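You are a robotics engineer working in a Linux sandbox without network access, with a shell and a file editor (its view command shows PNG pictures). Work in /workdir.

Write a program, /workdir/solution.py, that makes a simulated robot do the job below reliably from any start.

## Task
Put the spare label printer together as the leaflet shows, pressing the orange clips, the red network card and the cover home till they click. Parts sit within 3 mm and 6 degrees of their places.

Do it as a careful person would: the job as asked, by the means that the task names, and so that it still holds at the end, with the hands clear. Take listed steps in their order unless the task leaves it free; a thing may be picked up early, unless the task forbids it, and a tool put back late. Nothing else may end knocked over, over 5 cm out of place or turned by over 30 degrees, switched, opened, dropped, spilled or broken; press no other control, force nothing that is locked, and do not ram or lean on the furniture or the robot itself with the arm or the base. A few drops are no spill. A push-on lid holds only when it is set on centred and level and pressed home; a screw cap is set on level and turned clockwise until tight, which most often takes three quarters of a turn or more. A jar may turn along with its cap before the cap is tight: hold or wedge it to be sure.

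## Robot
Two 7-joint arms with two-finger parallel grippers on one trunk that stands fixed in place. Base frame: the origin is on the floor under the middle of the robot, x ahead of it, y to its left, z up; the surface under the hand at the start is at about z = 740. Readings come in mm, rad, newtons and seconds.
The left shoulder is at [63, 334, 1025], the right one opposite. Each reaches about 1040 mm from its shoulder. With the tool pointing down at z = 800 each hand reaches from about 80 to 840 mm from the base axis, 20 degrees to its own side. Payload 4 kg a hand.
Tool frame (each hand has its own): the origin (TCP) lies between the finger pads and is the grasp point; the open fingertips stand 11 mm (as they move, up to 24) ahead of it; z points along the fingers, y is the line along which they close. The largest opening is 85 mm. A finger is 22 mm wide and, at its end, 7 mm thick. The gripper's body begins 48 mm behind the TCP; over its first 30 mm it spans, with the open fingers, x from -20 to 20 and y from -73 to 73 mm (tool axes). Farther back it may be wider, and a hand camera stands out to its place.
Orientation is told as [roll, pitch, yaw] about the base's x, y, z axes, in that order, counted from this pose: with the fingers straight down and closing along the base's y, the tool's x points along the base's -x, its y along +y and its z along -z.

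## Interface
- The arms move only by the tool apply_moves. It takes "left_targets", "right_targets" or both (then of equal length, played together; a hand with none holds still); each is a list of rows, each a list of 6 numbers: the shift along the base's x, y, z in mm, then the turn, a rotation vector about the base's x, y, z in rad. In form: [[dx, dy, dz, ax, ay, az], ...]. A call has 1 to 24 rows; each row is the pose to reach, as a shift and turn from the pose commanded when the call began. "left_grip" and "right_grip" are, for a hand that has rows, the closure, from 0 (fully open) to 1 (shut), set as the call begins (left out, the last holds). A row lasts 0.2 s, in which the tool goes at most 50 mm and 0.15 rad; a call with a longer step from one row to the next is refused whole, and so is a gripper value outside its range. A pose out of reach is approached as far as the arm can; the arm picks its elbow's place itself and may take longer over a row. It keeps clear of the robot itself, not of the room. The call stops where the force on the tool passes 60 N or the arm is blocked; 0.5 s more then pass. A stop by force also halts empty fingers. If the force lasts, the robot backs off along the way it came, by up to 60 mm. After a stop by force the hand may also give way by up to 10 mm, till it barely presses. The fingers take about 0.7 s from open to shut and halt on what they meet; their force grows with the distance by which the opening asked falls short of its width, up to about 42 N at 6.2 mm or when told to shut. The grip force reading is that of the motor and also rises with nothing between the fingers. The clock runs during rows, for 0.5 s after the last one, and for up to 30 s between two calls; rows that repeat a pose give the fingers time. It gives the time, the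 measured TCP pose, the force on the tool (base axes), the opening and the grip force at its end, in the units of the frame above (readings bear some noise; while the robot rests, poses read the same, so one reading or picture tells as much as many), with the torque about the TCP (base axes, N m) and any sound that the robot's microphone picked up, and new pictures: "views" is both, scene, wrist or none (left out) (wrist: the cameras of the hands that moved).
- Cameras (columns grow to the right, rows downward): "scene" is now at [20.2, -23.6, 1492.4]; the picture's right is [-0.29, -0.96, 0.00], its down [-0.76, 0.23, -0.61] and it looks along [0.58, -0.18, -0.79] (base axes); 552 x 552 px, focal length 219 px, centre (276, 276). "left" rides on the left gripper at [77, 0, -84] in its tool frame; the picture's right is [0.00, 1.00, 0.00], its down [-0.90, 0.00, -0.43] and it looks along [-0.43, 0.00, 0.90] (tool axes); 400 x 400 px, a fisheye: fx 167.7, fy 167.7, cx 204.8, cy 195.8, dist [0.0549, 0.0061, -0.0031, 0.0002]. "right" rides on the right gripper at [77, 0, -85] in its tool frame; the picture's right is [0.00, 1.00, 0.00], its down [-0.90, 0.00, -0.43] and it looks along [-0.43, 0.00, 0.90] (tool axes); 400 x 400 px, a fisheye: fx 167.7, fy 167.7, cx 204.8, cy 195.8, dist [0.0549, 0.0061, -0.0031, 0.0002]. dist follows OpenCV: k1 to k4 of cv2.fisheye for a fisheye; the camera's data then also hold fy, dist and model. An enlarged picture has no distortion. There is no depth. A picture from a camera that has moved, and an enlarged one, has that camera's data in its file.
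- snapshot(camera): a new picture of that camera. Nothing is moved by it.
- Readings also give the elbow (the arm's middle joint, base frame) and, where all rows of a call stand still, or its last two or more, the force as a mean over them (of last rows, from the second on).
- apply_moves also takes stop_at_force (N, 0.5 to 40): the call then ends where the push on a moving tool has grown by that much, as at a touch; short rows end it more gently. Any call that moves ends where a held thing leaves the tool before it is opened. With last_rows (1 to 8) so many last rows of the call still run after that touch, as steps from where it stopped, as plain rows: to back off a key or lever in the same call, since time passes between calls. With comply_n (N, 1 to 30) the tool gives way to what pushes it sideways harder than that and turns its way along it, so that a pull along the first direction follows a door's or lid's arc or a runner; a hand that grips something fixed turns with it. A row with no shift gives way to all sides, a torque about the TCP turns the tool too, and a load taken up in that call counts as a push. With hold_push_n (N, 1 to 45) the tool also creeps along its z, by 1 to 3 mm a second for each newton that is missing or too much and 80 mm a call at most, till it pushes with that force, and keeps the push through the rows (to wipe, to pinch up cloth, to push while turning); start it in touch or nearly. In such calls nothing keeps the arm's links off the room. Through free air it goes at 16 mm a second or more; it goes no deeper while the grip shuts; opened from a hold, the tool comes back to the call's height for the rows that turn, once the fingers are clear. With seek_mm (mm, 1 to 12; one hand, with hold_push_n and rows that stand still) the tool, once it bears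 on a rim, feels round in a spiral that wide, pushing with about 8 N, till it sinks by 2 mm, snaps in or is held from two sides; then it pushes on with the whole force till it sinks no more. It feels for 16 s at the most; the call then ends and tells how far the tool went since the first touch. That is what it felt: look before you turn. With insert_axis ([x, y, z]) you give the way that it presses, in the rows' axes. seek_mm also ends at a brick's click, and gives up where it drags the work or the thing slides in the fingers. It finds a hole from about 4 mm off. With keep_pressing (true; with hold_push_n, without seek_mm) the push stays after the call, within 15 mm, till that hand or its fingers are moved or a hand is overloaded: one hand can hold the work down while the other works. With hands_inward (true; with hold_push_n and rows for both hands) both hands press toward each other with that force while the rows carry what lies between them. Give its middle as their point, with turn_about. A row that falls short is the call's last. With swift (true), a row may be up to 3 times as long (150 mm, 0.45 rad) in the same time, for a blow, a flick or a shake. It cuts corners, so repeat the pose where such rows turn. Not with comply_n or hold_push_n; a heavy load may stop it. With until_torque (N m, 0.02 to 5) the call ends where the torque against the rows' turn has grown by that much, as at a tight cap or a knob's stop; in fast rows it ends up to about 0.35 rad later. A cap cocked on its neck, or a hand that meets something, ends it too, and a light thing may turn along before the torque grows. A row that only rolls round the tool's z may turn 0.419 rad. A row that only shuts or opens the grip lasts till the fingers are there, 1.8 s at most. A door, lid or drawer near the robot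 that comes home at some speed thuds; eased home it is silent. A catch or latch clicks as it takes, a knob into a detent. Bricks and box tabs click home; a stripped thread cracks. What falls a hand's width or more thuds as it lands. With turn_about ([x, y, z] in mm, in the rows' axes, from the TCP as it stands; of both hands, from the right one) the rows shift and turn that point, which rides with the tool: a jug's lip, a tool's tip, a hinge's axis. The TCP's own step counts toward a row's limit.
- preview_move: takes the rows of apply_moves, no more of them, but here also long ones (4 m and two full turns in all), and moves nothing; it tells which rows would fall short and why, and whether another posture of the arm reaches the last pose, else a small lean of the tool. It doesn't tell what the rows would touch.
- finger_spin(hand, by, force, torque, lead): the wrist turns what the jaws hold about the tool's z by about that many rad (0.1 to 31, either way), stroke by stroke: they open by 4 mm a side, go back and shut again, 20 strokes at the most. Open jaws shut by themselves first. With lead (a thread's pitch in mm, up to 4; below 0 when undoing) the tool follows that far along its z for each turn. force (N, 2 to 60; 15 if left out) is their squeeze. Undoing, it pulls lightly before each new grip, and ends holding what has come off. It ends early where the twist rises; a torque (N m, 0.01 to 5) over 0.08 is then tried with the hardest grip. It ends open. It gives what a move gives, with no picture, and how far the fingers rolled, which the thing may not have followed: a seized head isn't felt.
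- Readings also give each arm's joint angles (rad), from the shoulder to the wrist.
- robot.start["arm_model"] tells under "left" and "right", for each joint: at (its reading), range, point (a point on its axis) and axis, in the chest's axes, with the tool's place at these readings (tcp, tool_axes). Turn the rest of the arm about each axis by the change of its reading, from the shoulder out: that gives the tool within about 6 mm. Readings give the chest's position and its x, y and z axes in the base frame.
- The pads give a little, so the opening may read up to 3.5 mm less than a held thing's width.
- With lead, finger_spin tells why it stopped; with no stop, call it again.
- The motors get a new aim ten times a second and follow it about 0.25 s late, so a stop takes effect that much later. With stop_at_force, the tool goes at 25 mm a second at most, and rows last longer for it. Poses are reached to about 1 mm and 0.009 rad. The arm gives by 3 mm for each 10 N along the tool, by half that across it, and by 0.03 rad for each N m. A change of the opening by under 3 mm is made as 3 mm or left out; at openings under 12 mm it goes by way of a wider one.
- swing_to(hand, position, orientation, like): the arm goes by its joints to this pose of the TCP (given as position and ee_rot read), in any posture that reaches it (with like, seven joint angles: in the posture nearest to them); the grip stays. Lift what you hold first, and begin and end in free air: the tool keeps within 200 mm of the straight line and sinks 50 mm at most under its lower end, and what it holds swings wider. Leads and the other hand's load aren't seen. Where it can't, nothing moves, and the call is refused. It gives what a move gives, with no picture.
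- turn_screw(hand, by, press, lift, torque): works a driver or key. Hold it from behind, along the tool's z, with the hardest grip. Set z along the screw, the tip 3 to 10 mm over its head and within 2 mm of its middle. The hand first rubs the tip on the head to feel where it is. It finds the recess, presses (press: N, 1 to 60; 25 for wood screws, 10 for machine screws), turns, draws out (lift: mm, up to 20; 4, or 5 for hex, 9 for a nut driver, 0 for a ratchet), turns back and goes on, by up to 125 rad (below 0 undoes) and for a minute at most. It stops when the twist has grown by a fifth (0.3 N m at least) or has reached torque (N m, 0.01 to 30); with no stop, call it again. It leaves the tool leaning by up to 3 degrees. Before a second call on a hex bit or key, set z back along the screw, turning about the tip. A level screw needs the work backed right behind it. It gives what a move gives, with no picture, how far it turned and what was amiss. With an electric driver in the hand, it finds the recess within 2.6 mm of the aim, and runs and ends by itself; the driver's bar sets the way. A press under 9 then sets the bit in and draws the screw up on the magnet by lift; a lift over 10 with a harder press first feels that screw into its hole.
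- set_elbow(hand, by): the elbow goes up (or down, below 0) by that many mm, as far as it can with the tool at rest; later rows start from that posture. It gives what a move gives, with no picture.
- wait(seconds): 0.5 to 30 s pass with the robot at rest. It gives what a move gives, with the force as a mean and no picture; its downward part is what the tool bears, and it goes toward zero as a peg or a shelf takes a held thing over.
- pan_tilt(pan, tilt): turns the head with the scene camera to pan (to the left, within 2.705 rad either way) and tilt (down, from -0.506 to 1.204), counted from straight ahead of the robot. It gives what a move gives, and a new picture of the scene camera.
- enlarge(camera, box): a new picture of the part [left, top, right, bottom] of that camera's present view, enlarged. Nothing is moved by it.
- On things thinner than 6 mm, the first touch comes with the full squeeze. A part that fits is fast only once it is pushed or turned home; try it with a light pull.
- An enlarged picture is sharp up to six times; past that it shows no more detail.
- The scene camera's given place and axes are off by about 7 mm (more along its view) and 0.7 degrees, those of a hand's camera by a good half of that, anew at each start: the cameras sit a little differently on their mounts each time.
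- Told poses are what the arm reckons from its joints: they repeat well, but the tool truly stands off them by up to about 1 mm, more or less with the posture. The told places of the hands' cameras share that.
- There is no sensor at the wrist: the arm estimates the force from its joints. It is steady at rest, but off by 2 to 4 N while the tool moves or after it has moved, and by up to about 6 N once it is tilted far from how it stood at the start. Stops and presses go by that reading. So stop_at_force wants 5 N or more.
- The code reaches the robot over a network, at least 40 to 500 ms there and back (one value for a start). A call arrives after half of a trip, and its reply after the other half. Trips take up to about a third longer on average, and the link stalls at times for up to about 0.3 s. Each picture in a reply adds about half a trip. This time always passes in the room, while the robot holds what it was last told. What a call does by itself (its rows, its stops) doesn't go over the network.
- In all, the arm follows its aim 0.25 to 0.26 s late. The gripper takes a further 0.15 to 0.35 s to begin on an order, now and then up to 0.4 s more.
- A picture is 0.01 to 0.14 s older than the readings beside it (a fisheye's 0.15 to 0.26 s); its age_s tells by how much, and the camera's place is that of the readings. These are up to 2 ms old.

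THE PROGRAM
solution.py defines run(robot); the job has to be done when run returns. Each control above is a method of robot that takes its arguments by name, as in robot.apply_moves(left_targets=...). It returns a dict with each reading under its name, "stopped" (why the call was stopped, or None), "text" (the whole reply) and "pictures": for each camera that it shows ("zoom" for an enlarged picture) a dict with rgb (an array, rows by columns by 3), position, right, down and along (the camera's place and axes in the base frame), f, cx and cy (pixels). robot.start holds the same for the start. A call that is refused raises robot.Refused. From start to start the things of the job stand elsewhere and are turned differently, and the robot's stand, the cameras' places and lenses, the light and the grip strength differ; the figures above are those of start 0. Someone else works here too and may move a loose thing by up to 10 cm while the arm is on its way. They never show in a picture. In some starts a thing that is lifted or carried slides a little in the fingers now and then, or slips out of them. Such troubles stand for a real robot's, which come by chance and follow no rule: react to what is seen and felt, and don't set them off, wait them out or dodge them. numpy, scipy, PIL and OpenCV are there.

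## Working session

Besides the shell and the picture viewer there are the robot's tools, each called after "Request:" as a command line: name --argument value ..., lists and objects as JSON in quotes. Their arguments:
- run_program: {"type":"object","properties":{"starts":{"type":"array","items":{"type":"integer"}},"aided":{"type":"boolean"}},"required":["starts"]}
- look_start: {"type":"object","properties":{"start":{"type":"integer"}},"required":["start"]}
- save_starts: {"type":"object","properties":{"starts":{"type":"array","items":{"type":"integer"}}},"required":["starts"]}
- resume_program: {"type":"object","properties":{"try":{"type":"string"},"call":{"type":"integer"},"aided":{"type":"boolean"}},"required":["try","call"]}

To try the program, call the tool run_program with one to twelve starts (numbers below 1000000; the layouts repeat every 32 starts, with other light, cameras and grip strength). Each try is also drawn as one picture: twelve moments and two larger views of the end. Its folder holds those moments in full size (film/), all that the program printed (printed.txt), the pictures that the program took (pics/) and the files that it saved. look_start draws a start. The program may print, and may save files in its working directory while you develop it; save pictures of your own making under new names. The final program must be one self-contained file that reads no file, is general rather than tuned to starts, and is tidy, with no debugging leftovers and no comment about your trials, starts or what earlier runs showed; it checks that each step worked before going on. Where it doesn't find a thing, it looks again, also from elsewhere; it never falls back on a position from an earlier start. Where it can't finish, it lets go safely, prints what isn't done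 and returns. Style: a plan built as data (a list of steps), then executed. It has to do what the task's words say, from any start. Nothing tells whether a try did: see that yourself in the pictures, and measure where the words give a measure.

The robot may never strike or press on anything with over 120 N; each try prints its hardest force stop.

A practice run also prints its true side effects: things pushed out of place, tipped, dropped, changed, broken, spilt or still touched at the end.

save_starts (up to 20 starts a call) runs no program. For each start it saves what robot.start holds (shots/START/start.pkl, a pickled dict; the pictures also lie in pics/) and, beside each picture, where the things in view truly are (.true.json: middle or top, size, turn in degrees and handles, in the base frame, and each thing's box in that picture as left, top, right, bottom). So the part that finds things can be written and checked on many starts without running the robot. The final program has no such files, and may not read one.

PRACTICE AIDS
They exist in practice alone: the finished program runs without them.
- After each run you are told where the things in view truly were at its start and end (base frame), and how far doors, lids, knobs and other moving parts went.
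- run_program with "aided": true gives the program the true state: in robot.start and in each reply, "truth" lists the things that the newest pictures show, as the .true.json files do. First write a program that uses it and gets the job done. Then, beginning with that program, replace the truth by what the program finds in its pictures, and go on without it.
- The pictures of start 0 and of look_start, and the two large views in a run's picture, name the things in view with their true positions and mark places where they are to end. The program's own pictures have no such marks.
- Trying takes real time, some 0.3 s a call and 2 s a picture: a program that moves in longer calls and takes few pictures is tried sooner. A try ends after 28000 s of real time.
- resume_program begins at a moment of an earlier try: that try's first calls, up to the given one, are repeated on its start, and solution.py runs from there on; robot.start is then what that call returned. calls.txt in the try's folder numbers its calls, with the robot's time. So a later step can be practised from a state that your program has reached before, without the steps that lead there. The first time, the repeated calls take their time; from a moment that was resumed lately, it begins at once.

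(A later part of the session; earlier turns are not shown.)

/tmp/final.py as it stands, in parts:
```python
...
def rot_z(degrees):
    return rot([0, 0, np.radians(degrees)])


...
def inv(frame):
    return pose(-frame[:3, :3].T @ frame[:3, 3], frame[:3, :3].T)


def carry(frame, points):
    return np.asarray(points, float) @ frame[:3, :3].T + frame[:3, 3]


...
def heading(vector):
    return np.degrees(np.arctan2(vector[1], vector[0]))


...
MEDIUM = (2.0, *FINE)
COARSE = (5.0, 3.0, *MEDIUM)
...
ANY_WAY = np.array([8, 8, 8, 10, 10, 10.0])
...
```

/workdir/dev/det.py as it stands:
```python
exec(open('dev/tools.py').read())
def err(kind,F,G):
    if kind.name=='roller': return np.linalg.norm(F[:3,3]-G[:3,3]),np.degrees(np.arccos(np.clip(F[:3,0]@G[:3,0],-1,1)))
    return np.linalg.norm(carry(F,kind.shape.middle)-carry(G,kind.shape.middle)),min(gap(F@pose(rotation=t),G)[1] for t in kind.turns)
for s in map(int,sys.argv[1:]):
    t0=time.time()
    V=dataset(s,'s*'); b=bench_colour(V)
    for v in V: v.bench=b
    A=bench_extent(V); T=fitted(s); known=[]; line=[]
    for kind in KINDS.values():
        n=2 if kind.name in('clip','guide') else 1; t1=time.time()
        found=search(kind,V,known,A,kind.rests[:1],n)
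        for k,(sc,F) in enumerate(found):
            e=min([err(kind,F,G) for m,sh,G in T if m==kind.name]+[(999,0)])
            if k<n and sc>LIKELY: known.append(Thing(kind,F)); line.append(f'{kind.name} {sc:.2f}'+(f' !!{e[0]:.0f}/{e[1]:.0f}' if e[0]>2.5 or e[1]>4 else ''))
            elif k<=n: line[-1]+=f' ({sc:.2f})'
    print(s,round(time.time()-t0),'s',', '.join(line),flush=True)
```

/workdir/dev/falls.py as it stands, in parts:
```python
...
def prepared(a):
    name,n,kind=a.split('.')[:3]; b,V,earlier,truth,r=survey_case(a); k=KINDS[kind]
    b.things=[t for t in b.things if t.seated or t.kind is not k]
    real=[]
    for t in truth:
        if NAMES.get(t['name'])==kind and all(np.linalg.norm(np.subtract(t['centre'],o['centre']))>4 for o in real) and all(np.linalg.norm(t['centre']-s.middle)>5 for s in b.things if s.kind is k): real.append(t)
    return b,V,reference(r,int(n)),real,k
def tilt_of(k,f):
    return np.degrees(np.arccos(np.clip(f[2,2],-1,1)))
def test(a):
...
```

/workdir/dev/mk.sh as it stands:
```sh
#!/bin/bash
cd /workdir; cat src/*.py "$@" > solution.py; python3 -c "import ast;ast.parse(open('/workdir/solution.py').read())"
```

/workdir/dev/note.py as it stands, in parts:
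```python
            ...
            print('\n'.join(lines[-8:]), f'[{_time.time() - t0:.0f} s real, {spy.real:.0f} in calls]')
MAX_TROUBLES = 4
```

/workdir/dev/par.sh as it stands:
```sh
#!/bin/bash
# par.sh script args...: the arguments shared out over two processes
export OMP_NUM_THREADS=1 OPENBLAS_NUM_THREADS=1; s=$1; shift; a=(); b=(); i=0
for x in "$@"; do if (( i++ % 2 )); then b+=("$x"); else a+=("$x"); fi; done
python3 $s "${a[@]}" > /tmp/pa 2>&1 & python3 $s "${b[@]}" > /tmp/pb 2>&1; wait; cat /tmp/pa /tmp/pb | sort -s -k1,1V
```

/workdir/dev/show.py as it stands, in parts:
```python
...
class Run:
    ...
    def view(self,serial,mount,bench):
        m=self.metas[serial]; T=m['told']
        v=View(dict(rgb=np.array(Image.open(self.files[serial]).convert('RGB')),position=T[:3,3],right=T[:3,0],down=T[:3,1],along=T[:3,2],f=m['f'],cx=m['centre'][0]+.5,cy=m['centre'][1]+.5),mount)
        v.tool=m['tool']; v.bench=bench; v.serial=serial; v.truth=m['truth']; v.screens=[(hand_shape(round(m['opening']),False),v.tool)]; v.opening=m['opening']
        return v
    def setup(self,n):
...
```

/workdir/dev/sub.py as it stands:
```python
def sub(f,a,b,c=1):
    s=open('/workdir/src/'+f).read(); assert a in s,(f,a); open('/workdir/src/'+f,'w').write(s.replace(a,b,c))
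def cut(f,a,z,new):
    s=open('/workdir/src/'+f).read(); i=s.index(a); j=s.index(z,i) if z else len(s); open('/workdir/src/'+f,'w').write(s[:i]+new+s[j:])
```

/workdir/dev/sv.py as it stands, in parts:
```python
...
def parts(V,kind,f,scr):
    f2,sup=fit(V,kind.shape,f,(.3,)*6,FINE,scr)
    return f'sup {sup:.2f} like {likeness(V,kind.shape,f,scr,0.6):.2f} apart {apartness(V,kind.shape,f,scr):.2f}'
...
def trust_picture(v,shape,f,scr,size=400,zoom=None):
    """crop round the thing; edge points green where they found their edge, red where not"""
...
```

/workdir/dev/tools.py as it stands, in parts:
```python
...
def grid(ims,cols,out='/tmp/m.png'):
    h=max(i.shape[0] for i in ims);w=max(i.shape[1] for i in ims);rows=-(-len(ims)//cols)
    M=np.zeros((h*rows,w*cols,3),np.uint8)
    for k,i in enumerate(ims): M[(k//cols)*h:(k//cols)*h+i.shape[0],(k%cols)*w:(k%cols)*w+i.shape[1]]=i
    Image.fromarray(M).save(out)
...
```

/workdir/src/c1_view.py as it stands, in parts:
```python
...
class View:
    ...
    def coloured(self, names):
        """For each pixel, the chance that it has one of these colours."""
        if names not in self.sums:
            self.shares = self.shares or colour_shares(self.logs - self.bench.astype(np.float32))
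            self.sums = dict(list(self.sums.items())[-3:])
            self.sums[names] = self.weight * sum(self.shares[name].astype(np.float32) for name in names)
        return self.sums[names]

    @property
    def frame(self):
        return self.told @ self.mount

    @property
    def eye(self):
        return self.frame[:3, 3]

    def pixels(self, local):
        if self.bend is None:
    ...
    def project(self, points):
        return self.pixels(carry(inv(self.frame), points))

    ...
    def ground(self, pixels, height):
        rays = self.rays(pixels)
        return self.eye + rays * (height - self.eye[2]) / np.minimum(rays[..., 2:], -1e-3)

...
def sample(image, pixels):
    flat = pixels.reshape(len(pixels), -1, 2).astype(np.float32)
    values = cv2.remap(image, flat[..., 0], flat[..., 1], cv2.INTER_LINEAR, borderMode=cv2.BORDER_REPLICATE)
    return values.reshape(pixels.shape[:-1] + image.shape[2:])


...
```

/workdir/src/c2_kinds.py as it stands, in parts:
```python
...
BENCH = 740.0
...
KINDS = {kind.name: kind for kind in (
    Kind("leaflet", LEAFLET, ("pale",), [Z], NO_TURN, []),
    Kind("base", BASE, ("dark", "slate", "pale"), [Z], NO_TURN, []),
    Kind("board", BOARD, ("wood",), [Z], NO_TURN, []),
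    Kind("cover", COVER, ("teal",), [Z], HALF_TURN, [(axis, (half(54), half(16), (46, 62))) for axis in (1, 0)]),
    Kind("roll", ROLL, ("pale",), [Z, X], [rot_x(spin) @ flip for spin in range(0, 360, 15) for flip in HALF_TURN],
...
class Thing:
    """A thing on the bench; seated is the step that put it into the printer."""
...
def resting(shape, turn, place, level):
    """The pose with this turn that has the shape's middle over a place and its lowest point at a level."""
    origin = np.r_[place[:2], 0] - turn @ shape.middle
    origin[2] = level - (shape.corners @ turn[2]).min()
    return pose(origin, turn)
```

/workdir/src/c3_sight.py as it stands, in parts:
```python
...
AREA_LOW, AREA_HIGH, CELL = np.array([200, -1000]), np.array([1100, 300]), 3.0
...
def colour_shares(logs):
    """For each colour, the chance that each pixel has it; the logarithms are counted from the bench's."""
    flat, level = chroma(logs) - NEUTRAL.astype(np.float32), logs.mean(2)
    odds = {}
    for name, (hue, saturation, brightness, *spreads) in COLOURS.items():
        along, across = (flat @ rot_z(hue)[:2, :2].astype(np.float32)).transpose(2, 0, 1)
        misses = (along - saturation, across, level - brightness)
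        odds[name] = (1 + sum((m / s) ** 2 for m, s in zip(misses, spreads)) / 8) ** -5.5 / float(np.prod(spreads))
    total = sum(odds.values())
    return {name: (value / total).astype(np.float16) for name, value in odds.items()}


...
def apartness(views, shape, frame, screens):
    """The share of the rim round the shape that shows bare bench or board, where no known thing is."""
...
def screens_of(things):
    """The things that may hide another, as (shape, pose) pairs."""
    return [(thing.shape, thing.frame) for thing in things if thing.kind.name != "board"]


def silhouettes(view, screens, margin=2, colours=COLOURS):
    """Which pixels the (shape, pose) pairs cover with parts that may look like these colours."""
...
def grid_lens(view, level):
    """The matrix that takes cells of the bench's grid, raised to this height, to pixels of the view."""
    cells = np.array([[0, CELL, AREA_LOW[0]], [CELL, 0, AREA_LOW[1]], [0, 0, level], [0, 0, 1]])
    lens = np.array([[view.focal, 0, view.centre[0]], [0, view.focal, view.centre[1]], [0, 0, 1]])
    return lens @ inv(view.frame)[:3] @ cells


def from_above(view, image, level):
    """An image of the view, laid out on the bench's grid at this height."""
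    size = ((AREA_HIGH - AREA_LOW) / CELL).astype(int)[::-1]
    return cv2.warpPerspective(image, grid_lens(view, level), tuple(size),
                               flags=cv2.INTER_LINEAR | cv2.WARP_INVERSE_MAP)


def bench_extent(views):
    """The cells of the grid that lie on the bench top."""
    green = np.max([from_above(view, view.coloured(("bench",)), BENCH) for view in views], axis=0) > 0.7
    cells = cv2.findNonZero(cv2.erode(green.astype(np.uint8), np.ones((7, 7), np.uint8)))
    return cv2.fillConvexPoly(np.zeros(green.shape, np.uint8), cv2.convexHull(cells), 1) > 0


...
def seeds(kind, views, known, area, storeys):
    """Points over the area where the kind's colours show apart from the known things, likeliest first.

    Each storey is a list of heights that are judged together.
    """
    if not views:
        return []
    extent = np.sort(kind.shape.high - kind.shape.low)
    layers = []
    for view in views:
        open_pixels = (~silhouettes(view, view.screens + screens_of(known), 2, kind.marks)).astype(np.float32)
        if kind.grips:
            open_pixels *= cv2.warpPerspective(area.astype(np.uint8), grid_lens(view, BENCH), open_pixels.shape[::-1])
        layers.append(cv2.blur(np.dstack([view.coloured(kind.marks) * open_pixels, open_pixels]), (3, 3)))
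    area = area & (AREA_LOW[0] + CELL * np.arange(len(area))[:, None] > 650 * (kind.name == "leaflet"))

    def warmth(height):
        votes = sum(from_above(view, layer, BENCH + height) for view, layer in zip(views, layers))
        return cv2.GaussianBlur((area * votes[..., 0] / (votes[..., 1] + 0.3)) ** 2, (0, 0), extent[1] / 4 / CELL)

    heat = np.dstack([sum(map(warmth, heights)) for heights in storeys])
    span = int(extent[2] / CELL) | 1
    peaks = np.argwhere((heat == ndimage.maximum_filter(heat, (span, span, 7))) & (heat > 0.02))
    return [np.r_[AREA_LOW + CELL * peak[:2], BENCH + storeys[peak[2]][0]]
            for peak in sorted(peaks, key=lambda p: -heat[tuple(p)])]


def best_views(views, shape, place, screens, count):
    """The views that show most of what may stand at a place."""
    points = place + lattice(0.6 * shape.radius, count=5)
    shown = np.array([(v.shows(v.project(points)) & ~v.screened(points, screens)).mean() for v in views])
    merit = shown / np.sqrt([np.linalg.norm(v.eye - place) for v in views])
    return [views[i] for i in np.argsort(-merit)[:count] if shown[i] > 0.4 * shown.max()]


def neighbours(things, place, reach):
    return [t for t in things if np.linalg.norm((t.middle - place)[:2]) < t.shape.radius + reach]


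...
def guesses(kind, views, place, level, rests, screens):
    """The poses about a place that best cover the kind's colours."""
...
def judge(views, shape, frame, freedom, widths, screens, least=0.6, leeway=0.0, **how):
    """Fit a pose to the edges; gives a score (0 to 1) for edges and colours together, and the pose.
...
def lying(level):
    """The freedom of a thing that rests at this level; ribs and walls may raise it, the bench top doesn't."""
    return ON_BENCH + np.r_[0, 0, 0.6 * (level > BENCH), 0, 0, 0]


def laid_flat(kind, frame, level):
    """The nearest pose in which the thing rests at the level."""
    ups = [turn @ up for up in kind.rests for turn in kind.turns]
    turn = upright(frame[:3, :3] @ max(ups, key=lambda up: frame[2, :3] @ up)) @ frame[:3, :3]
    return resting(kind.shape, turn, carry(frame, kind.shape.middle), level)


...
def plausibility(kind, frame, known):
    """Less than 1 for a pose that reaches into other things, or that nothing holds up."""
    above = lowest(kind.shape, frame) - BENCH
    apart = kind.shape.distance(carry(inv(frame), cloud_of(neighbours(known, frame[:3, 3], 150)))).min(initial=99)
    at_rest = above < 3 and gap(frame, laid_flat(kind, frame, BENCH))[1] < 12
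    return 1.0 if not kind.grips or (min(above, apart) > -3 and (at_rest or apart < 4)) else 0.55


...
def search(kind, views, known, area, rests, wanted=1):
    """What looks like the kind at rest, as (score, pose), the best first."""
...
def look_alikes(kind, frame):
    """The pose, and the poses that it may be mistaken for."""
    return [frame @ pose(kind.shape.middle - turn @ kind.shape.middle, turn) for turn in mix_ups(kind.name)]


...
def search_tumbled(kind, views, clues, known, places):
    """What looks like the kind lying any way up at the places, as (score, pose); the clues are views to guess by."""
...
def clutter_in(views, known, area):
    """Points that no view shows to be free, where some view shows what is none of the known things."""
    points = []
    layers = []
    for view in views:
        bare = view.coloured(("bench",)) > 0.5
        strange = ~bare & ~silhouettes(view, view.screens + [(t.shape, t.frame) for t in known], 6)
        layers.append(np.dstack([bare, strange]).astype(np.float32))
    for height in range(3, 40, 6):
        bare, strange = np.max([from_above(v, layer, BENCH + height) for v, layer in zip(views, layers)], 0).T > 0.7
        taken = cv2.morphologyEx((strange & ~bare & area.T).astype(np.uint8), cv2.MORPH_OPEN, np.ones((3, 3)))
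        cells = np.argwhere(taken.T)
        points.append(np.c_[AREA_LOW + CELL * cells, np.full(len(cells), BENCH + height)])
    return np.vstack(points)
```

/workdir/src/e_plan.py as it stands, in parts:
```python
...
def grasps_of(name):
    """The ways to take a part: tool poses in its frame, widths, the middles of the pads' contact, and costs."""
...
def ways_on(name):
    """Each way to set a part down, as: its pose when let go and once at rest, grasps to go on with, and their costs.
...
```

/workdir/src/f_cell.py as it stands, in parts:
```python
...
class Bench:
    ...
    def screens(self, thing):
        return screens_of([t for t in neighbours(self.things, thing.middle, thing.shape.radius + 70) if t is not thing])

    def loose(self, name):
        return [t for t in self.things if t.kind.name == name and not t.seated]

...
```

```bash
cd /workdir; dev/par.sh dev/det.py $(seq 0 15) 2>&1 | cut -c1-230
```

```text
0 24 s leaflet 0.61, base 0.53, board 0.46, cover 0.57, roll 0.77, guide 0.79, guide 0.57, card 0.71, head 0.64, clip 0.63, clip 0.60, roller 0.67, battery 0.62, bar 0.45
1 25 s leaflet 0.70, base 0.52, board 0.47, cover 0.63, roll 0.66, guide 0.69, guide 0.67, card 0.63, head 0.58, clip 0.61, clip 0.51, roller 0.64, battery 0.55, bar 0.45
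2 25 s leaflet 0.63, base 0.53, board 0.44, cover 0.61, roll 0.66, guide 0.66, guide 0.63, card 0.77, head 0.62, clip 0.56, clip 0.51, roller 0.64, battery 0.60, bar 0.44
3 32 s leaflet 0.70, base 0.47, board 0.42, cover 0.35, roll 0.73, guide 0.61, guide 0.56, card 0.61, head 0.39 !!5/8 (0.08), clip 0.59, clip 0.56, roller 0.62 (0.11), battery 0.50 (0.01), bar 0.45
4 27 s leaflet 0.34 !!37/0, base 0.43, board 0.38, cover 0.62, roll 0.63 (0.09), guide 0.57, guide 0.50, card 0.65 (0.07), head 0.64 (0.04), clip 0.60, clip 0.57, roller 0.62, battery 0.54, bar 0.55 (0.09)
5 41 s leaflet 0.63, base 0.41 (0.09), board 0.43, cover 0.44, roll 0.62, guide 0.52, guide 0.48, card 0.60 (0.08), head 0.52, clip 0.48, clip 0.42, roller 0.51, battery 0.51, bar 0.41 (0.09)
6 25 s leaflet 0.67, base 0.55, board 0.40, cover 0.58, roll 0.69, guide 0.67, guide 0.61, card 0.61 (0.09), head 0.68, clip 0.52, clip 0.49, roller 0.60, battery 0.59, bar 0.44
7 22 s leaflet 0.66, base 0.50, board 0.45, cover 0.62, roll 0.71, guide 0.57, guide 0.50, card 0.70 (0.09), head 0.57, clip 0.58, clip 0.57, roller 0.65, battery 0.46, bar 0.48
8 30 s leaflet 0.67, base 0.59, board 0.42, cover 0.58, roll 0.71, guide 0.65, guide 0.62, card 0.72 (0.09), head 0.37 !!6/10 (0.20), clip 0.61, clip 0.54, roller 0.65, battery 0.58, bar 0.47
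9 28 s leaflet 0.61, base 0.48, board 0.41, cover 0.53, roll 0.58, guide 0.62, guide 0.49, card 0.60 (0.14), head 0.64, clip 0.55, clip 0.47, roller 0.64, battery 0.47, bar 0.41 (0.21)
10 28 s leaflet 0.64, base 0.48, board 0.53, cover 0.62, roll 0.68, guide 0.58, guide 0.50, card 0.64 (0.09), head 0.66, clip 0.59, clip 0.56, roller 0.61, battery 0.57, bar 0.40 (0.22)
11 31 s leaflet 0.62, base 0.50, board 0.37, cover 0.53, roll 0.68, guide 0.72, guide 0.67, card 0.61 (0.08), head 0.36 !!9/1 (0.12), clip 0.53, clip 0.50, roller 0.63, battery 0.51, bar 0.48
12 25 s leaflet 0.68, base 0.47, board 0.35, cover 0.44, roll 0.64, guide 0.65, guide 0.42, card 0.58 (0.09), head 0.64, clip 0.57, clip 0.47, roller 0.56, battery 0.55, bar 0.55
13 22 s leaflet 0.58, base 0.50, board 0.46, cover 0.48, roll 0.76, guide 0.67, guide 0.60, card 0.66, head 0.66, clip 0.64, clip 0.43, roller 0.60, battery 0.49 (0.02), bar 0.44
14 24 s leaflet 0.64, base 0.50, board 0.46, cover 0.52, roll 0.70, guide 0.78, guide 0.54, card 0.61 (0.09), head 0.67, clip 0.64, clip 0.50, roller 0.58, battery 0.68, bar 0.49
15 23 s leaflet 0.71, base 0.48, board 0.46, cover 0.58, roll 0.66, guide 0.72, guide 0.64, card 0.68 (0.08), head 0.56, clip 0.60, clip 0.48, roller 0.61, battery 0.43, bar 0.42
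```

```bash
cd /workdir; export OMP_NUM_THREADS=1 OPENBLAS_NUM_THREADS=1; cat > /tmp/a.py <<'E'
exec(open('/workdir/dev/falls.py').read().split("if sys.argv")[0])
b,V,real,k=test('021_start9.17.clip')
t=min(b.loose('clip'),key=lambda t:np.linalg.norm(t.middle-[502,-280,760])); scr=b.screens(t)
print(carry(inv(b.base.frame),np.array(real[1]['centre'])),real[1])
W=best_views(V,t.shape,t.middle,scr,4)
flat=resting(k.shape,rot_z(real[1]['yaw']),np.array(real[1]['centre']),752)
s,flat=judge(W,k.shape,flat,lying(752),MEDIUM,scr,leeway=.2)
print(s,parts(W,k,flat,scr),'|',parts(W,k,t.frame,scr),plausibility(k,flat,[x for x in b.things if x is not t]),plausibility(k,t.frame,[x for x in b.things if x is not t]))
grid([trust_picture(v,k.shape,f,scr,280) for f in (t.frame,flat) for v in W],4)
E
python3 /tmp/a.py
```

```text
021_start9.17.clip 16s 5 ok [462, -574, 748] e 0.3 tilt 0/0 | MISS [502, -280, 760] e 3.7 tilt 0/23
[-16.97089496 -77.87588254  19.97793225] {'name': 'bearing clip', 'centre': [502.0, -280.0, 760.0], 'size': [20.0, 29.0, 17.0], 'yaw': 144.0, 'tilt': 0, 'foot_top_z': [752.0, 769.0]}
0.5158601139695311 sup 0.62 like 0.82 apart 0.80 | sup 0.49 like 0.82 apart 0.82 1.0 1.0
```

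View /tmp/m.png

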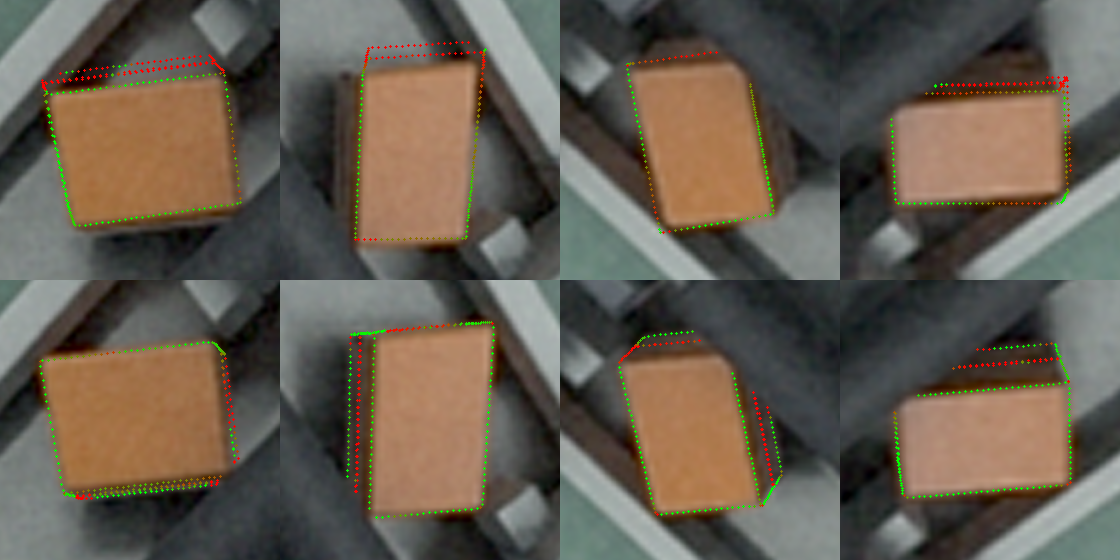

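```bash
cd /workdir; export OMP_NUM_THREADS=1 OPENBLAS_NUM_THREADS=1; cat > /tmp/a.py <<'E'
exec(open('/workdir/dev/falls.py').read().split("if sys.argv")[0])
b,V,ref,real,k=prepared('021_start9.17.clip')
print(np.round(seeds(k,V,b.things,b.area,[[6,18]])[:5]).tolist())
for s,f in search(k,V,b.things,b.area,k.rests[:1],2): print(round(s,2),np.round(carry(f,k.shape.middle),1),round(tilt_of(k,f)),heading(f[:,0]))
m=np.array([502,-280,762.]); scr=screens_of(neighbours(b.things,m,90)); W=best_views(V,k.shape,m,scr,4)
for f in guesses(k,W,m,752,k.rests[:1],scr):
    for w in (MEDIUM,COARSE):
        s,g=judge(W,k.shape,f,lying(752),w,scr,leeway=.2); print('  ',np.round(carry(f,k.shape.middle),1),round(heading(f[:,0])),round(s,2),np.round(carry(g,k.shape.middle),1),round(heading(g[:,0])))
E
python3 /tmp/a.py
```

```text
[[461.0, -574.0, 746.0], [500.0, -283.0, 746.0], [791.0, 107.0, 746.0]]
0.44 [ 462.1 -574.1  748.2] 0 47.531824442506874
0.41 [ 501.8 -280.3  760.7] 0 143.70770100447822
0.11 [783.2 109.8 748.1] 0 124.58084499830977
   [ 500.9 -279.6  760.2] 141 0.49 [ 501.7 -280.6  760.8] 144
   [ 500.9 -279.6  760.2] 141 0.49 [ 501.7 -280.6  760.8] 144
```

```bash
cd /workdir; export OMP_NUM_THREADS=1 OPENBLAS_NUM_THREADS=1; cat >> /tmp/a.py <<'E'
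f=search(k,V,b.things,b.area,k.rests[:1],2)[1][1]
W=best_views(V,k.shape,carry(f,k.shape.middle),scr,4); print([v.serial for v in W],[v.serial for v in V[-4:]])
for other in look_alikes(k,f):
  for w in (COARSE,MEDIUM):
    for start,fr in ((laid_flat(k,other,752),lying(752)),(other,ANY_WAY)):
        s,g=judge(W,k.shape,start,fr,w,scr,leeway=.2); print(round(s,2),round(apartness(W,k.shape,g,scr),2),plausibility(k,g,b.things),np.round(carry(g,k.shape.middle),1),round(tilt_of(k,g)))
s,g=search_tumbled(k,W,W,b.things,[carry(f,k.shape.middle)])[0]; print('T',s,np.round(carry(g,k.shape.middle),1),round(tilt_of(k,g)))
E
python3 /tmp/a.py | tail -n +7
```

```text
[112, 109, 93, 94] [109, 110, 111, 112]
0.49 0.8 1.0 [ 501.7 -280.5  760.9] 0
0.55 0.8 1.0 [ 501.9 -280.3  760.1] 2
0.49 0.8 1.0 [ 501.7 -280.6  760.8] 0
0.56 0.8 1.0 [ 501.9 -280.3  760.1] 3
0.34 0.8 1.0 [ 501.7 -280.5  760.5] 180
0.44 0.89 1.0 [ 503.  -280.6  776.5] 165
0.34 0.8 1.0 [ 501.7 -280.5  760.5] 180
0.44 0.89 1.0 [ 503.  -280.6  776.5] 165
0.4 0.8 1.0 [ 503.2 -280.9  760.9] 90
0.38 0.8 0.55 [ 501.7 -282.6  759. ] 91
0.4 0.8 1.0 [ 503.2 -280.9  760.9] 90
0.43 0.8 0.55 [ 503.  -281.   758.9] 92
0.31 0.8 1.0 [ 499.5 -277.9  762.3] 90
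0.41 0.93 0.55 [ 495.8 -278.8  758.5] 74
0.35 0.8 1.0 [ 503.2 -281.5  760.8] 90
0.36 0.8 0.55 [ 504.3 -281.8  758.5] 81
T 0.4245287683747527 [ 498.4 -279.7  759.4] 23
```

```bash
cd /workdir; export OMP_NUM_THREADS=1 OPENBLAS_NUM_THREADS=1; cat > /tmp/a.py <<'E'
exec(open('/workdir/dev/sv.py').read())
import resource,tracemalloc
def rss(w): print(w,resource.getrusage(0).ru_maxrss//1024,'MB',round(time.process_time()))
rss('import')
r=Run('030_start43'); rss('run')
b,args=r.setup(1) if False else (None,None)
c=r.cases[1]; V=[r.view(m['serial'],c['mount_after'],c['bench']) for m in c['views']]; print(len(V),V[0].rgb.shape,V[-1].rgb.shape); rss('views')
A=bench_extent(V); rss('extent'); known=[]
for kind in KINDS.values():
    n=2 if kind.name in('clip','guide') else 1
    known+=[Thing(kind,F) for s,F in search(kind,V,known,A,kind.rests[:1],n)[:n]]; rss(kind.name)
clutter_in(V,known,A); rss('clutter')
for k in KINDS.values():
    if k.grips: grasps_of(k.name); ways_on(k.name)
rss('grasps')
E
python3 /tmp/a.py | tr '\n' ';'; cat src/a_geom.py
```

```text
import 92 MB 1;run 94 MB 1;32 (400, 400, 3) (400, 400, 3);views 236 MB 1;extent 416 MB 3;leaflet 434 MB 3;base 458 MB 6;board 480 MB 8;cover 480 MB 10;roll 480 MB 11;guide 480 MB 13;card 480 MB 15;head 480 MB 17;clip 480 MB 19;roller 480 MB 20;battery 480 MB 22;bar 480 MB 23;clutter 538 MB 24;grasps 538 MB 30;import copy
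import functools
import itertools
from collections import Counter, namedtuple

import cv2
import numpy as np
from scipy import ndimage
from scipy.spatial import cKDTree
from scipy.spatial.transform import Rotation

# ---------------------------------------------------------------------------
# Geometry: poses are 4 x 4 matrices, lengths are in mm
# ---------------------------------------------------------------------------
UP = np.array([0.0, 0.0, 1.0])
HAND_DOWN = np.diag([-1.0, 1.0, -1.0])


def rot(vector):
    return Rotation.from_rotvec(np.array(vector, float)).as_matrix()


def rotvec(matrix):
    return Rotation.from_matrix(matrix).as_rotvec()


def rot_x(degrees):
    return rot([np.radians(degrees), 0, 0])


def rot_y(degrees):
    return rot([0, np.radians(degrees), 0])


def rot_z(degrees):
    return rot([0, 0, np.radians(degrees)])


def pose(position=(0, 0, 0), rotation=None):
    matrix = np.eye(4)
    matrix[:3, 3] = position
    if rotation is not None:
        matrix[:3, :3] = rotation
    return matrix


def inv(frame):
    return pose(-frame[:3, :3].T @ frame[:3, 3], frame[:3, :3].T)


def carry(frame, points):
    return np.asarray(points, float) @ frame[:3, :3].T + frame[:3, 3]


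def shifted(frame, by):
    return pose(frame[:3, 3] + by, frame[:3, :3])


def unit(vectors):
    return vectors / np.maximum(np.linalg.norm(vectors, axis=-1, keepdims=True), 1e-9)


def gap(a, b):
    """The distance (mm) and the angle (degrees) between two poses."""
    return (np.linalg.norm(a[:3, 3] - b[:3, 3]),
            np.degrees(np.linalg.norm(rotvec(a[:3, :3] @ b[:3, :3].T))))


def heading(vector):
    return np.degrees(np.arctan2(vector[1], vector[0]))


def between(a, b, share):
    turn = rot(share * rotvec(b[:3, :3] @ a[:3, :3].T))
    return pose(a[:3, 3] + share * (b[:3, 3] - a[:3, 3]), turn @ a[:3, :3])


# ---------------------------------------------------------------------------
# Shapes: unions of convex prisms
# ---------------------------------------------------------------------------
class Prism:
    """A convex outline drawn out along one axis; a rounded one has no lengthwise edges."""

    def __init__(self, colour, outline, axis, low, high, rounded=False):
        outline = np.array(outline, float)
        count = len(outline)
        across = [i for i in range(3) if i != axis]
        corners = np.zeros((2, count, 3))
        corners[:, :, across] = outline
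        corners[0, :, axis], corners[1, :, axis] = sorted((low, high))
        along = np.eye(3)[axis]
        sides = unit(np.cross(np.roll(corners[0], -1, 0) - corners[0], along))
        sides *= np.sign(sides[0] @ (corners[0, 0] - corners[0].mean(0)))
        self.colour, self.rounded = colour, rounded
        self.corners = corners.reshape(-1, 3)
        self.normals = np.vstack([sides, -along, along])
        self.offsets = (self.normals @ self.corners.T).max(1)
        self.faces = [corners[[0, 0, 1, 1], [i, (i + 1) % count, (i + 1) % count, i]]
                      for i in range(count)] + [corners[0], corners[1]]
        self.edges = []
        for i in range(count):
            j = (i + 1) % count
            self.edges.append((corners[0, i], corners[0, j], sides[i], -along, False))
            self.edges.append((corners[1, i], corners[1, j], sides[i], along, False))
            self.edges.append((corners[0, j], corners[1, j], sides[i], sides[j], rounded))


def box(colour, x, y, z):
    return Prism(colour, [(x[0], y[0]), (x[1], y[0]), (x[1], y[1]), (x[0], y[1])], 2, *z)


def rod(colour, axis, centre, radius, span, sides=16):
    angles = (np.arange(sides) + 0.5) * 2 * np.pi / sides
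    outline = np.c_[np.cos(angles), np.sin(angles)] * radius * (1 + 3.3 / sides ** 2) + centre
    return Prism(colour, outline, axis, *span, rounded=True)


def half(size, middle=0.0):
    return middle - size / 2, middle + size / 2


class Shape:
    """Prisms, with points sampled along their edges and over their surface."""

    def __init__(self, prisms, edge_step=2.0, skin_step=3.0):
        self.prisms = prisms
        self.corners = np.vstack([p.corners for p in prisms])
        self.low, self.high = self.corners.min(0), self.corners.max(0)
        self.middle = (self.low + self.high) / 2
        self.radius = float(np.linalg.norm(self.corners - self.middle, axis=1).max())
        rows = []
        for index, prism in enumerate(prisms):
            for a, b, first, second, outline_only in prism.edges:
                length = np.linalg.norm(b - a)
                count = max(1, round(length / edge_step)) if length > 0.7 else 0
                for share in (np.arange(count) + 0.5) / max(count, 1):
                    rows.append(np.r_[a + share * (b - a), (b - a) / length, first, second, outline_only, index])
        rows = np.array(rows)
        rows = rows[self.real_edges(rows[:, :3], rows[:, 6:9], rows[:, 9:12], rows[:, 13].astype(int))]
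        self.edge_points, self.edge_ways = rows[:, :3], rows[:, 3:6]
        self.edge_normals = rows[:, 6:9], rows[:, 9:12]
        self.outline_only, self.edge_prism = rows[:, 12] > 0, rows[:, 13].astype(int)
        skin = [np.c_[points, np.tile(np.r_[normal, index, area], (len(points), 1))]
                for index, prism in enumerate(prisms)
                for face, normal in zip(prism.faces, prism.normals)
                for points, area in [face_points(face, normal, prism, skin_step)]]
        skin = np.vstack(skin)
        skin = skin[self.distance(skin[:, :3] + 0.02 * skin[:, 3:6]) > 0]
        self.skin, self.skin_normals, self.skin_areas = skin[:, :3], skin[:, 3:6], skin[:, 7]
        self.skin_colours = np.array([prisms[int(i)].colour for i in skin[:, 6]])

    def real_edges(self, points, first, second, owners):
        """Which edge points are neither buried nor on a flush joint between prisms of one colour."""
        colours = np.array([p.colour for p in self.prisms] + [""])
        probes = []
        for way in (first + second, first - second, second - first):
            spots = points + 0.1 * unit(way)
            inside = np.array([(spots @ p.normals.T - p.offsets).max(1) < 0 for p in self.prisms])
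            probes.append(colours[np.where(inside.any(0), inside.argmax(0), -1)])
        out, left, right = (probe != "" for probe in probes)
        flush = ~out & (left != right) & (np.where(left, probes[1], probes[2]) == colours[owners])
        return ~(flush | (out & left & right) | (out & ((first * second).sum(1) > 0.8)))

    def distance(self, points):
        """How far points lie outside (a lower bound; negative inside)."""
        return np.min([(points @ p.normals.T - p.offsets).max(1) for p in self.prisms], axis=0)

    def hides(self, eye, points, slack=0.6):
        """Which of the points the shape hides from the eye."""
        rays = points - eye
        reach = 1 - slack / np.linalg.norm(rays, axis=1)
        hidden = np.zeros(len(points), bool)
        for prism in self.prisms:
            rate = prism.normals @ rays.T
            rate[np.abs(rate) < 1e-9] = 1e-9
            where = (prism.offsets - 0.02 - prism.normals @ eye)[:, None] / rate
            enter = np.where(rate < 0, where, 0).max(0)
            hidden |= enter < np.minimum(np.where(rate > 0, where, 1).min(0), reach)
        return hidden

    def visible_edges(self, eye):
        rays = eye - self.edge_points
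        first, second = ((n * rays).sum(1) > 0 for n in self.edge_normals)
        chosen = np.flatnonzero(np.where(self.outline_only, first != second, first | second))
        return chosen[~self.hides(eye, self.edge_points[chosen])]


def face_points(face, normal, prism, step):
    """A grid of points on one face of a prism, and the area that each stands for."""
    u = unit(face[1] - face[0])
    v = np.cross(normal, u)
    ticks, area = [], 1.0
    for way in (u, v):
        low, high = ((face - face[0]) @ way).min(), ((face - face[0]) @ way).max()
        count = max(1, round((high - low) / step)) if high - low > 0.7 else 0
        ticks.append(low + (np.arange(count) + 0.5) * (high - low) / max(count, 1))
        area *= (high - low) / max(count, 1)
    points = face[0] + (ticks[0][:, None, None] * u + ticks[1][None, :, None] * v).reshape(-1, 3)
    return points[(points @ prism.normals.T - prism.offsets).max(1) < 1e-3], area
```

```bash
cd /workdir; export OMP_NUM_THREADS=1 OPENBLAS_NUM_THREADS=1; grep -n "\.logs\|\.tones\|\.sums\|\.shares\|\.weight\|\.bench = \|coloured(" src/*.py dev/{show,sv,falls,det,tools,note}.py | cut -c1-170
```

```text
src/c1_view.py:15:        self.tones = cv2.GaussianBlur(np.log(self.rgb.astype(np.float32) + 20), (0, 0), 0.7)
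src/c1_view.py:16:        self.logs = np.log(cv2.GaussianBlur(self.rgb.astype(np.float32), (0, 0), 1.0) + 4)
src/c1_view.py:17:        self.screens, self.bench, self.shares, self.weight, self.sums = [], None, None, 1.0, {}
src/c1_view.py:19:    def coloured(self, names):
src/c1_view.py:21:        if names not in self.sums:
src/c1_view.py:22:            self.shares = self.shares or colour_shares(self.logs - self.bench.astype(np.float32))
src/c1_view.py:23:            self.sums = dict(list(self.sums.items())[-3:])
src/c1_view.py:24:            self.sums[names] = self.weight * sum(self.shares[name].astype(np.float32) for name in names)
src/c1_view.py:25:        return self.sums[names]
src/c1_view.py:100:        profile = sum(sample(self.view.tones, line + k * ways[:, None]) for k in (-2, -1, 0, 1, 2)) / 5
src/c3_sight.py:31:    logs = np.vstack([view.logs[::6, ::6].reshape(-1, 3) for view in views])
src/c3_sight.py:73:            good += (sample(self.view.coloured(looks(colour)), pixels[:, mine]) * seen[:, mine]).sum(1)
src/c3_sight.py:95:        bare, count = bare + view.coloured(("bench", "wood"))[rim].sum(), count + rim.sum()
src/c3_sight.py:144:    green = np.max([from_above(view, view.coloured(("bench",)), BENCH) for view in views], axis=0) > 0.7
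src/c3_sight.py:167:        layers.append(cv2.blur(np.dstack([view.coloured(kind.marks) * open_pixels, open_pixels]), (3, 3)))
src/c3_sight.py:311:    before = sample(earlier.logs, earlier.project(view.ground(pixels, BENCH + 30)))
src/c3_sight.py:313:    excess = np.maximum(view.logs - cv2.dilate(before, around), cv2.erode(before, around) - view.logs).max(2)
src/c3_sight.py:315:    faded.weight, faded.sums = np.clip(cv2.GaussianBlur(excess, (0, 0), 1.0) / 0.12, 0.1, 1), {}
src/c3_sight.py:409:        bare = view.coloured(("bench",)) > 0.5
src/d_arm.py:144:        view.tool, view.bench = self.tool, self.bench
src/f_cell.py:69:        arm.bench = bench_colour(views)
src/f_cell.py:71:            view.bench = arm.bench
src/g_work.py:11:        self.bench = Bench(self.right, Counter(step.kind for step in plan))
dev/sv.py:20:        logs=sample(v.logs,px[ok][None])[0]-v.bench; up=unit(P.areas[ok])[:,2]>0.7
```

```bash
cd /workdir; export OMP_NUM_THREADS=1 OPENBLAS_NUM_THREADS=1; python3 - <<'E'
exec(open('/workdir/dev/sub.py').read())
cut('c1_view.py','        self.tones = cv2','    @property\n    def frame','''        self.screens, self.bench, self.weight = [], None, np.float32(1)

    @functools.lru_cache(maxsize=12)
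    def tones(self):
        """The picture as it is searched for edges."""
        return cv2.GaussianBlur(np.log(self.rgb.astype(np.float32) + 20), (0, 0), 0.7)

    def logs(self):
        """The picture as its colours are judged."""
        return np.log(cv2.GaussianBlur(self.rgb.astype(np.float32), (0, 0), 1.0) + 4)

    @functools.cached_property
    def shares(self):
        return colour_shares(self.logs() - self.bench.astype(np.float32))

    def coloured(self, names):
        """For each pixel, the chance that it has one of these colours."""
        return self.weight / 255 * sum(self.shares[name] for name in names).astype(np.float32)

''')
sub('c1_view.py','self.view.tones,','self.view.tones(),')
sub('c3_sight.py','logs = np.vstack([view.logs[::6, ::6].reshape(-1, 3) for view in views])','logs = np.vstack([view.logs()[::6, ::6].reshape(-1, 3) for view in views])')
sub('c3_sight.py','"""For each colour, the chance that each pixel has it; the logarithms are counted from the bench\'s."""','"""For each colour, the chance (in 255ths) that each pixel has it; the logarithms are counted from the bench\'s."""')
sub('c3_sight.py','(value / total).astype(np.float16)','(255 * value / total).astype(np.uint8)')
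sub('c3_sight.py','''    green = np.max([from_above(view, view.coloured(("bench",)), BENCH) for view in views], axis=0) > 0.7
''','''    green = functools.reduce(np.maximum, (from_above(view, view.coloured(("bench",)), BENCH) for view in views)) > 0.7
''')
cut('c3_sight.py','    if not views:\n        return []\n    extent','    span = int(','''    extent = np.sort(kind.shape.high - kind.shape.low)
    votes = {height: np.zeros((*area.shape, 2), np.float32) for heights in storeys for height in heights}
    for view in views:
        open_pixels = (~silhouettes(view, view.screens + screens_of(known), 2, kind.marks)).astype(np.float32)
        if kind.grips:
            open_pixels *= cv2.warpPerspective(area.astype(np.uint8), grid_lens(view, BENCH), open_pixels.shape[::-1])
        layer = cv2.blur(np.dstack([view.coloured(kind.marks) * open_pixels, open_pixels]), (3, 3))
        for height in votes:
            votes[height] += from_above(view, layer, BENCH + height)
    area = area & (AREA_LOW[0] + CELL * np.arange(len(area))[:, None] > 650 * (kind.name == "leaflet"))

    def warmth(height):
        share = votes[height][..., 0] / (votes[height][..., 1] + 0.3)
        return cv2.GaussianBlur((area * share) ** 2, (0, 0), extent[1] / 4 / CELL)

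    heat = np.dstack([sum(map(warmth, heights)) for heights in storeys])
''')
sub('c3_sight.py','''    before = sample(earlier.logs, earlier.project(view.ground(pixels, BENCH + 30)))
''','''    now, before = view.logs(), sample(earlier.logs(), earlier.project(view.ground(pixels, BENCH + 30)))
''')
sub('c3_sight.py','view.logs - cv2.dilate(before, around), cv2.erode(before, around) - view.logs','now - cv2.dilate(before, around), cv2.erode(before, around) - now')
sub('c3_sight.py','faded.weight, faded.sums = np.clip(cv2.GaussianBlur(excess, (0, 0), 1.0) / 0.12, 0.1, 1), {}','faded.weight = np.clip(cv2.GaussianBlur(excess, (0, 0), 1.0) / 0.12, 0.1, 1)')
sub('c3_sight.py','''    points = []
    layers = []
''','''    points, layers = [], []
''')
sub('c3_sight.py','''np.dstack([bare, strange]).astype(np.float32))''','''np.dstack([bare, strange]).astype(np.uint8) * 100)''')
sub('c3_sight.py','''        bare, strange = np.max([from_above(v, layer, BENCH + height) for v, layer in zip(views, layers)], 0).T > 0.7''','''        bare, strange = np.max([from_above(v, layer, BENCH + height) for v, layer in zip(views, layers)], 0).T > 70''')
E
sed -i 's/sample(v.logs,/sample(v.logs(),/' dev/sv.py; python3 /tmp/a.py | tr '\n' ';'
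```

```text
import 93 MB 1;run 94 MB 1;32 (400, 400, 3) (400, 400, 3);views 111 MB 1;extent 184 MB 1;leaflet 191 MB 2;base 209 MB 6;board 211 MB 8;cover 212 MB 9;roll 219 MB 10;guide 219 MB 13;card 219 MB 14;head 219 MB 16;clip 219 MB 19;roller 219 MB 20;battery 219 MB 22;bar 219 MB 23;clutter 222 MB 23;grasps 271 MB 29;
```

```bash
cd /workdir; dev/mk.sh dev/note.py; sed -i 's/^MAX_TROUBLES = 4/MAX_TROUBLES = 7/' dev/note.py; dev/mk.sh dev/note.py; (for i in $(seq 1 400); do echo $(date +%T) $(free -m | awk '/Mem/{print $3}') $(ps -eo rss,comm --sort=-rss | awk '/python/{printf "%d ", $1/1024}'); sleep 10; done > /tmp/mem.log 2>&1 &)
```

```text
(no output)
```

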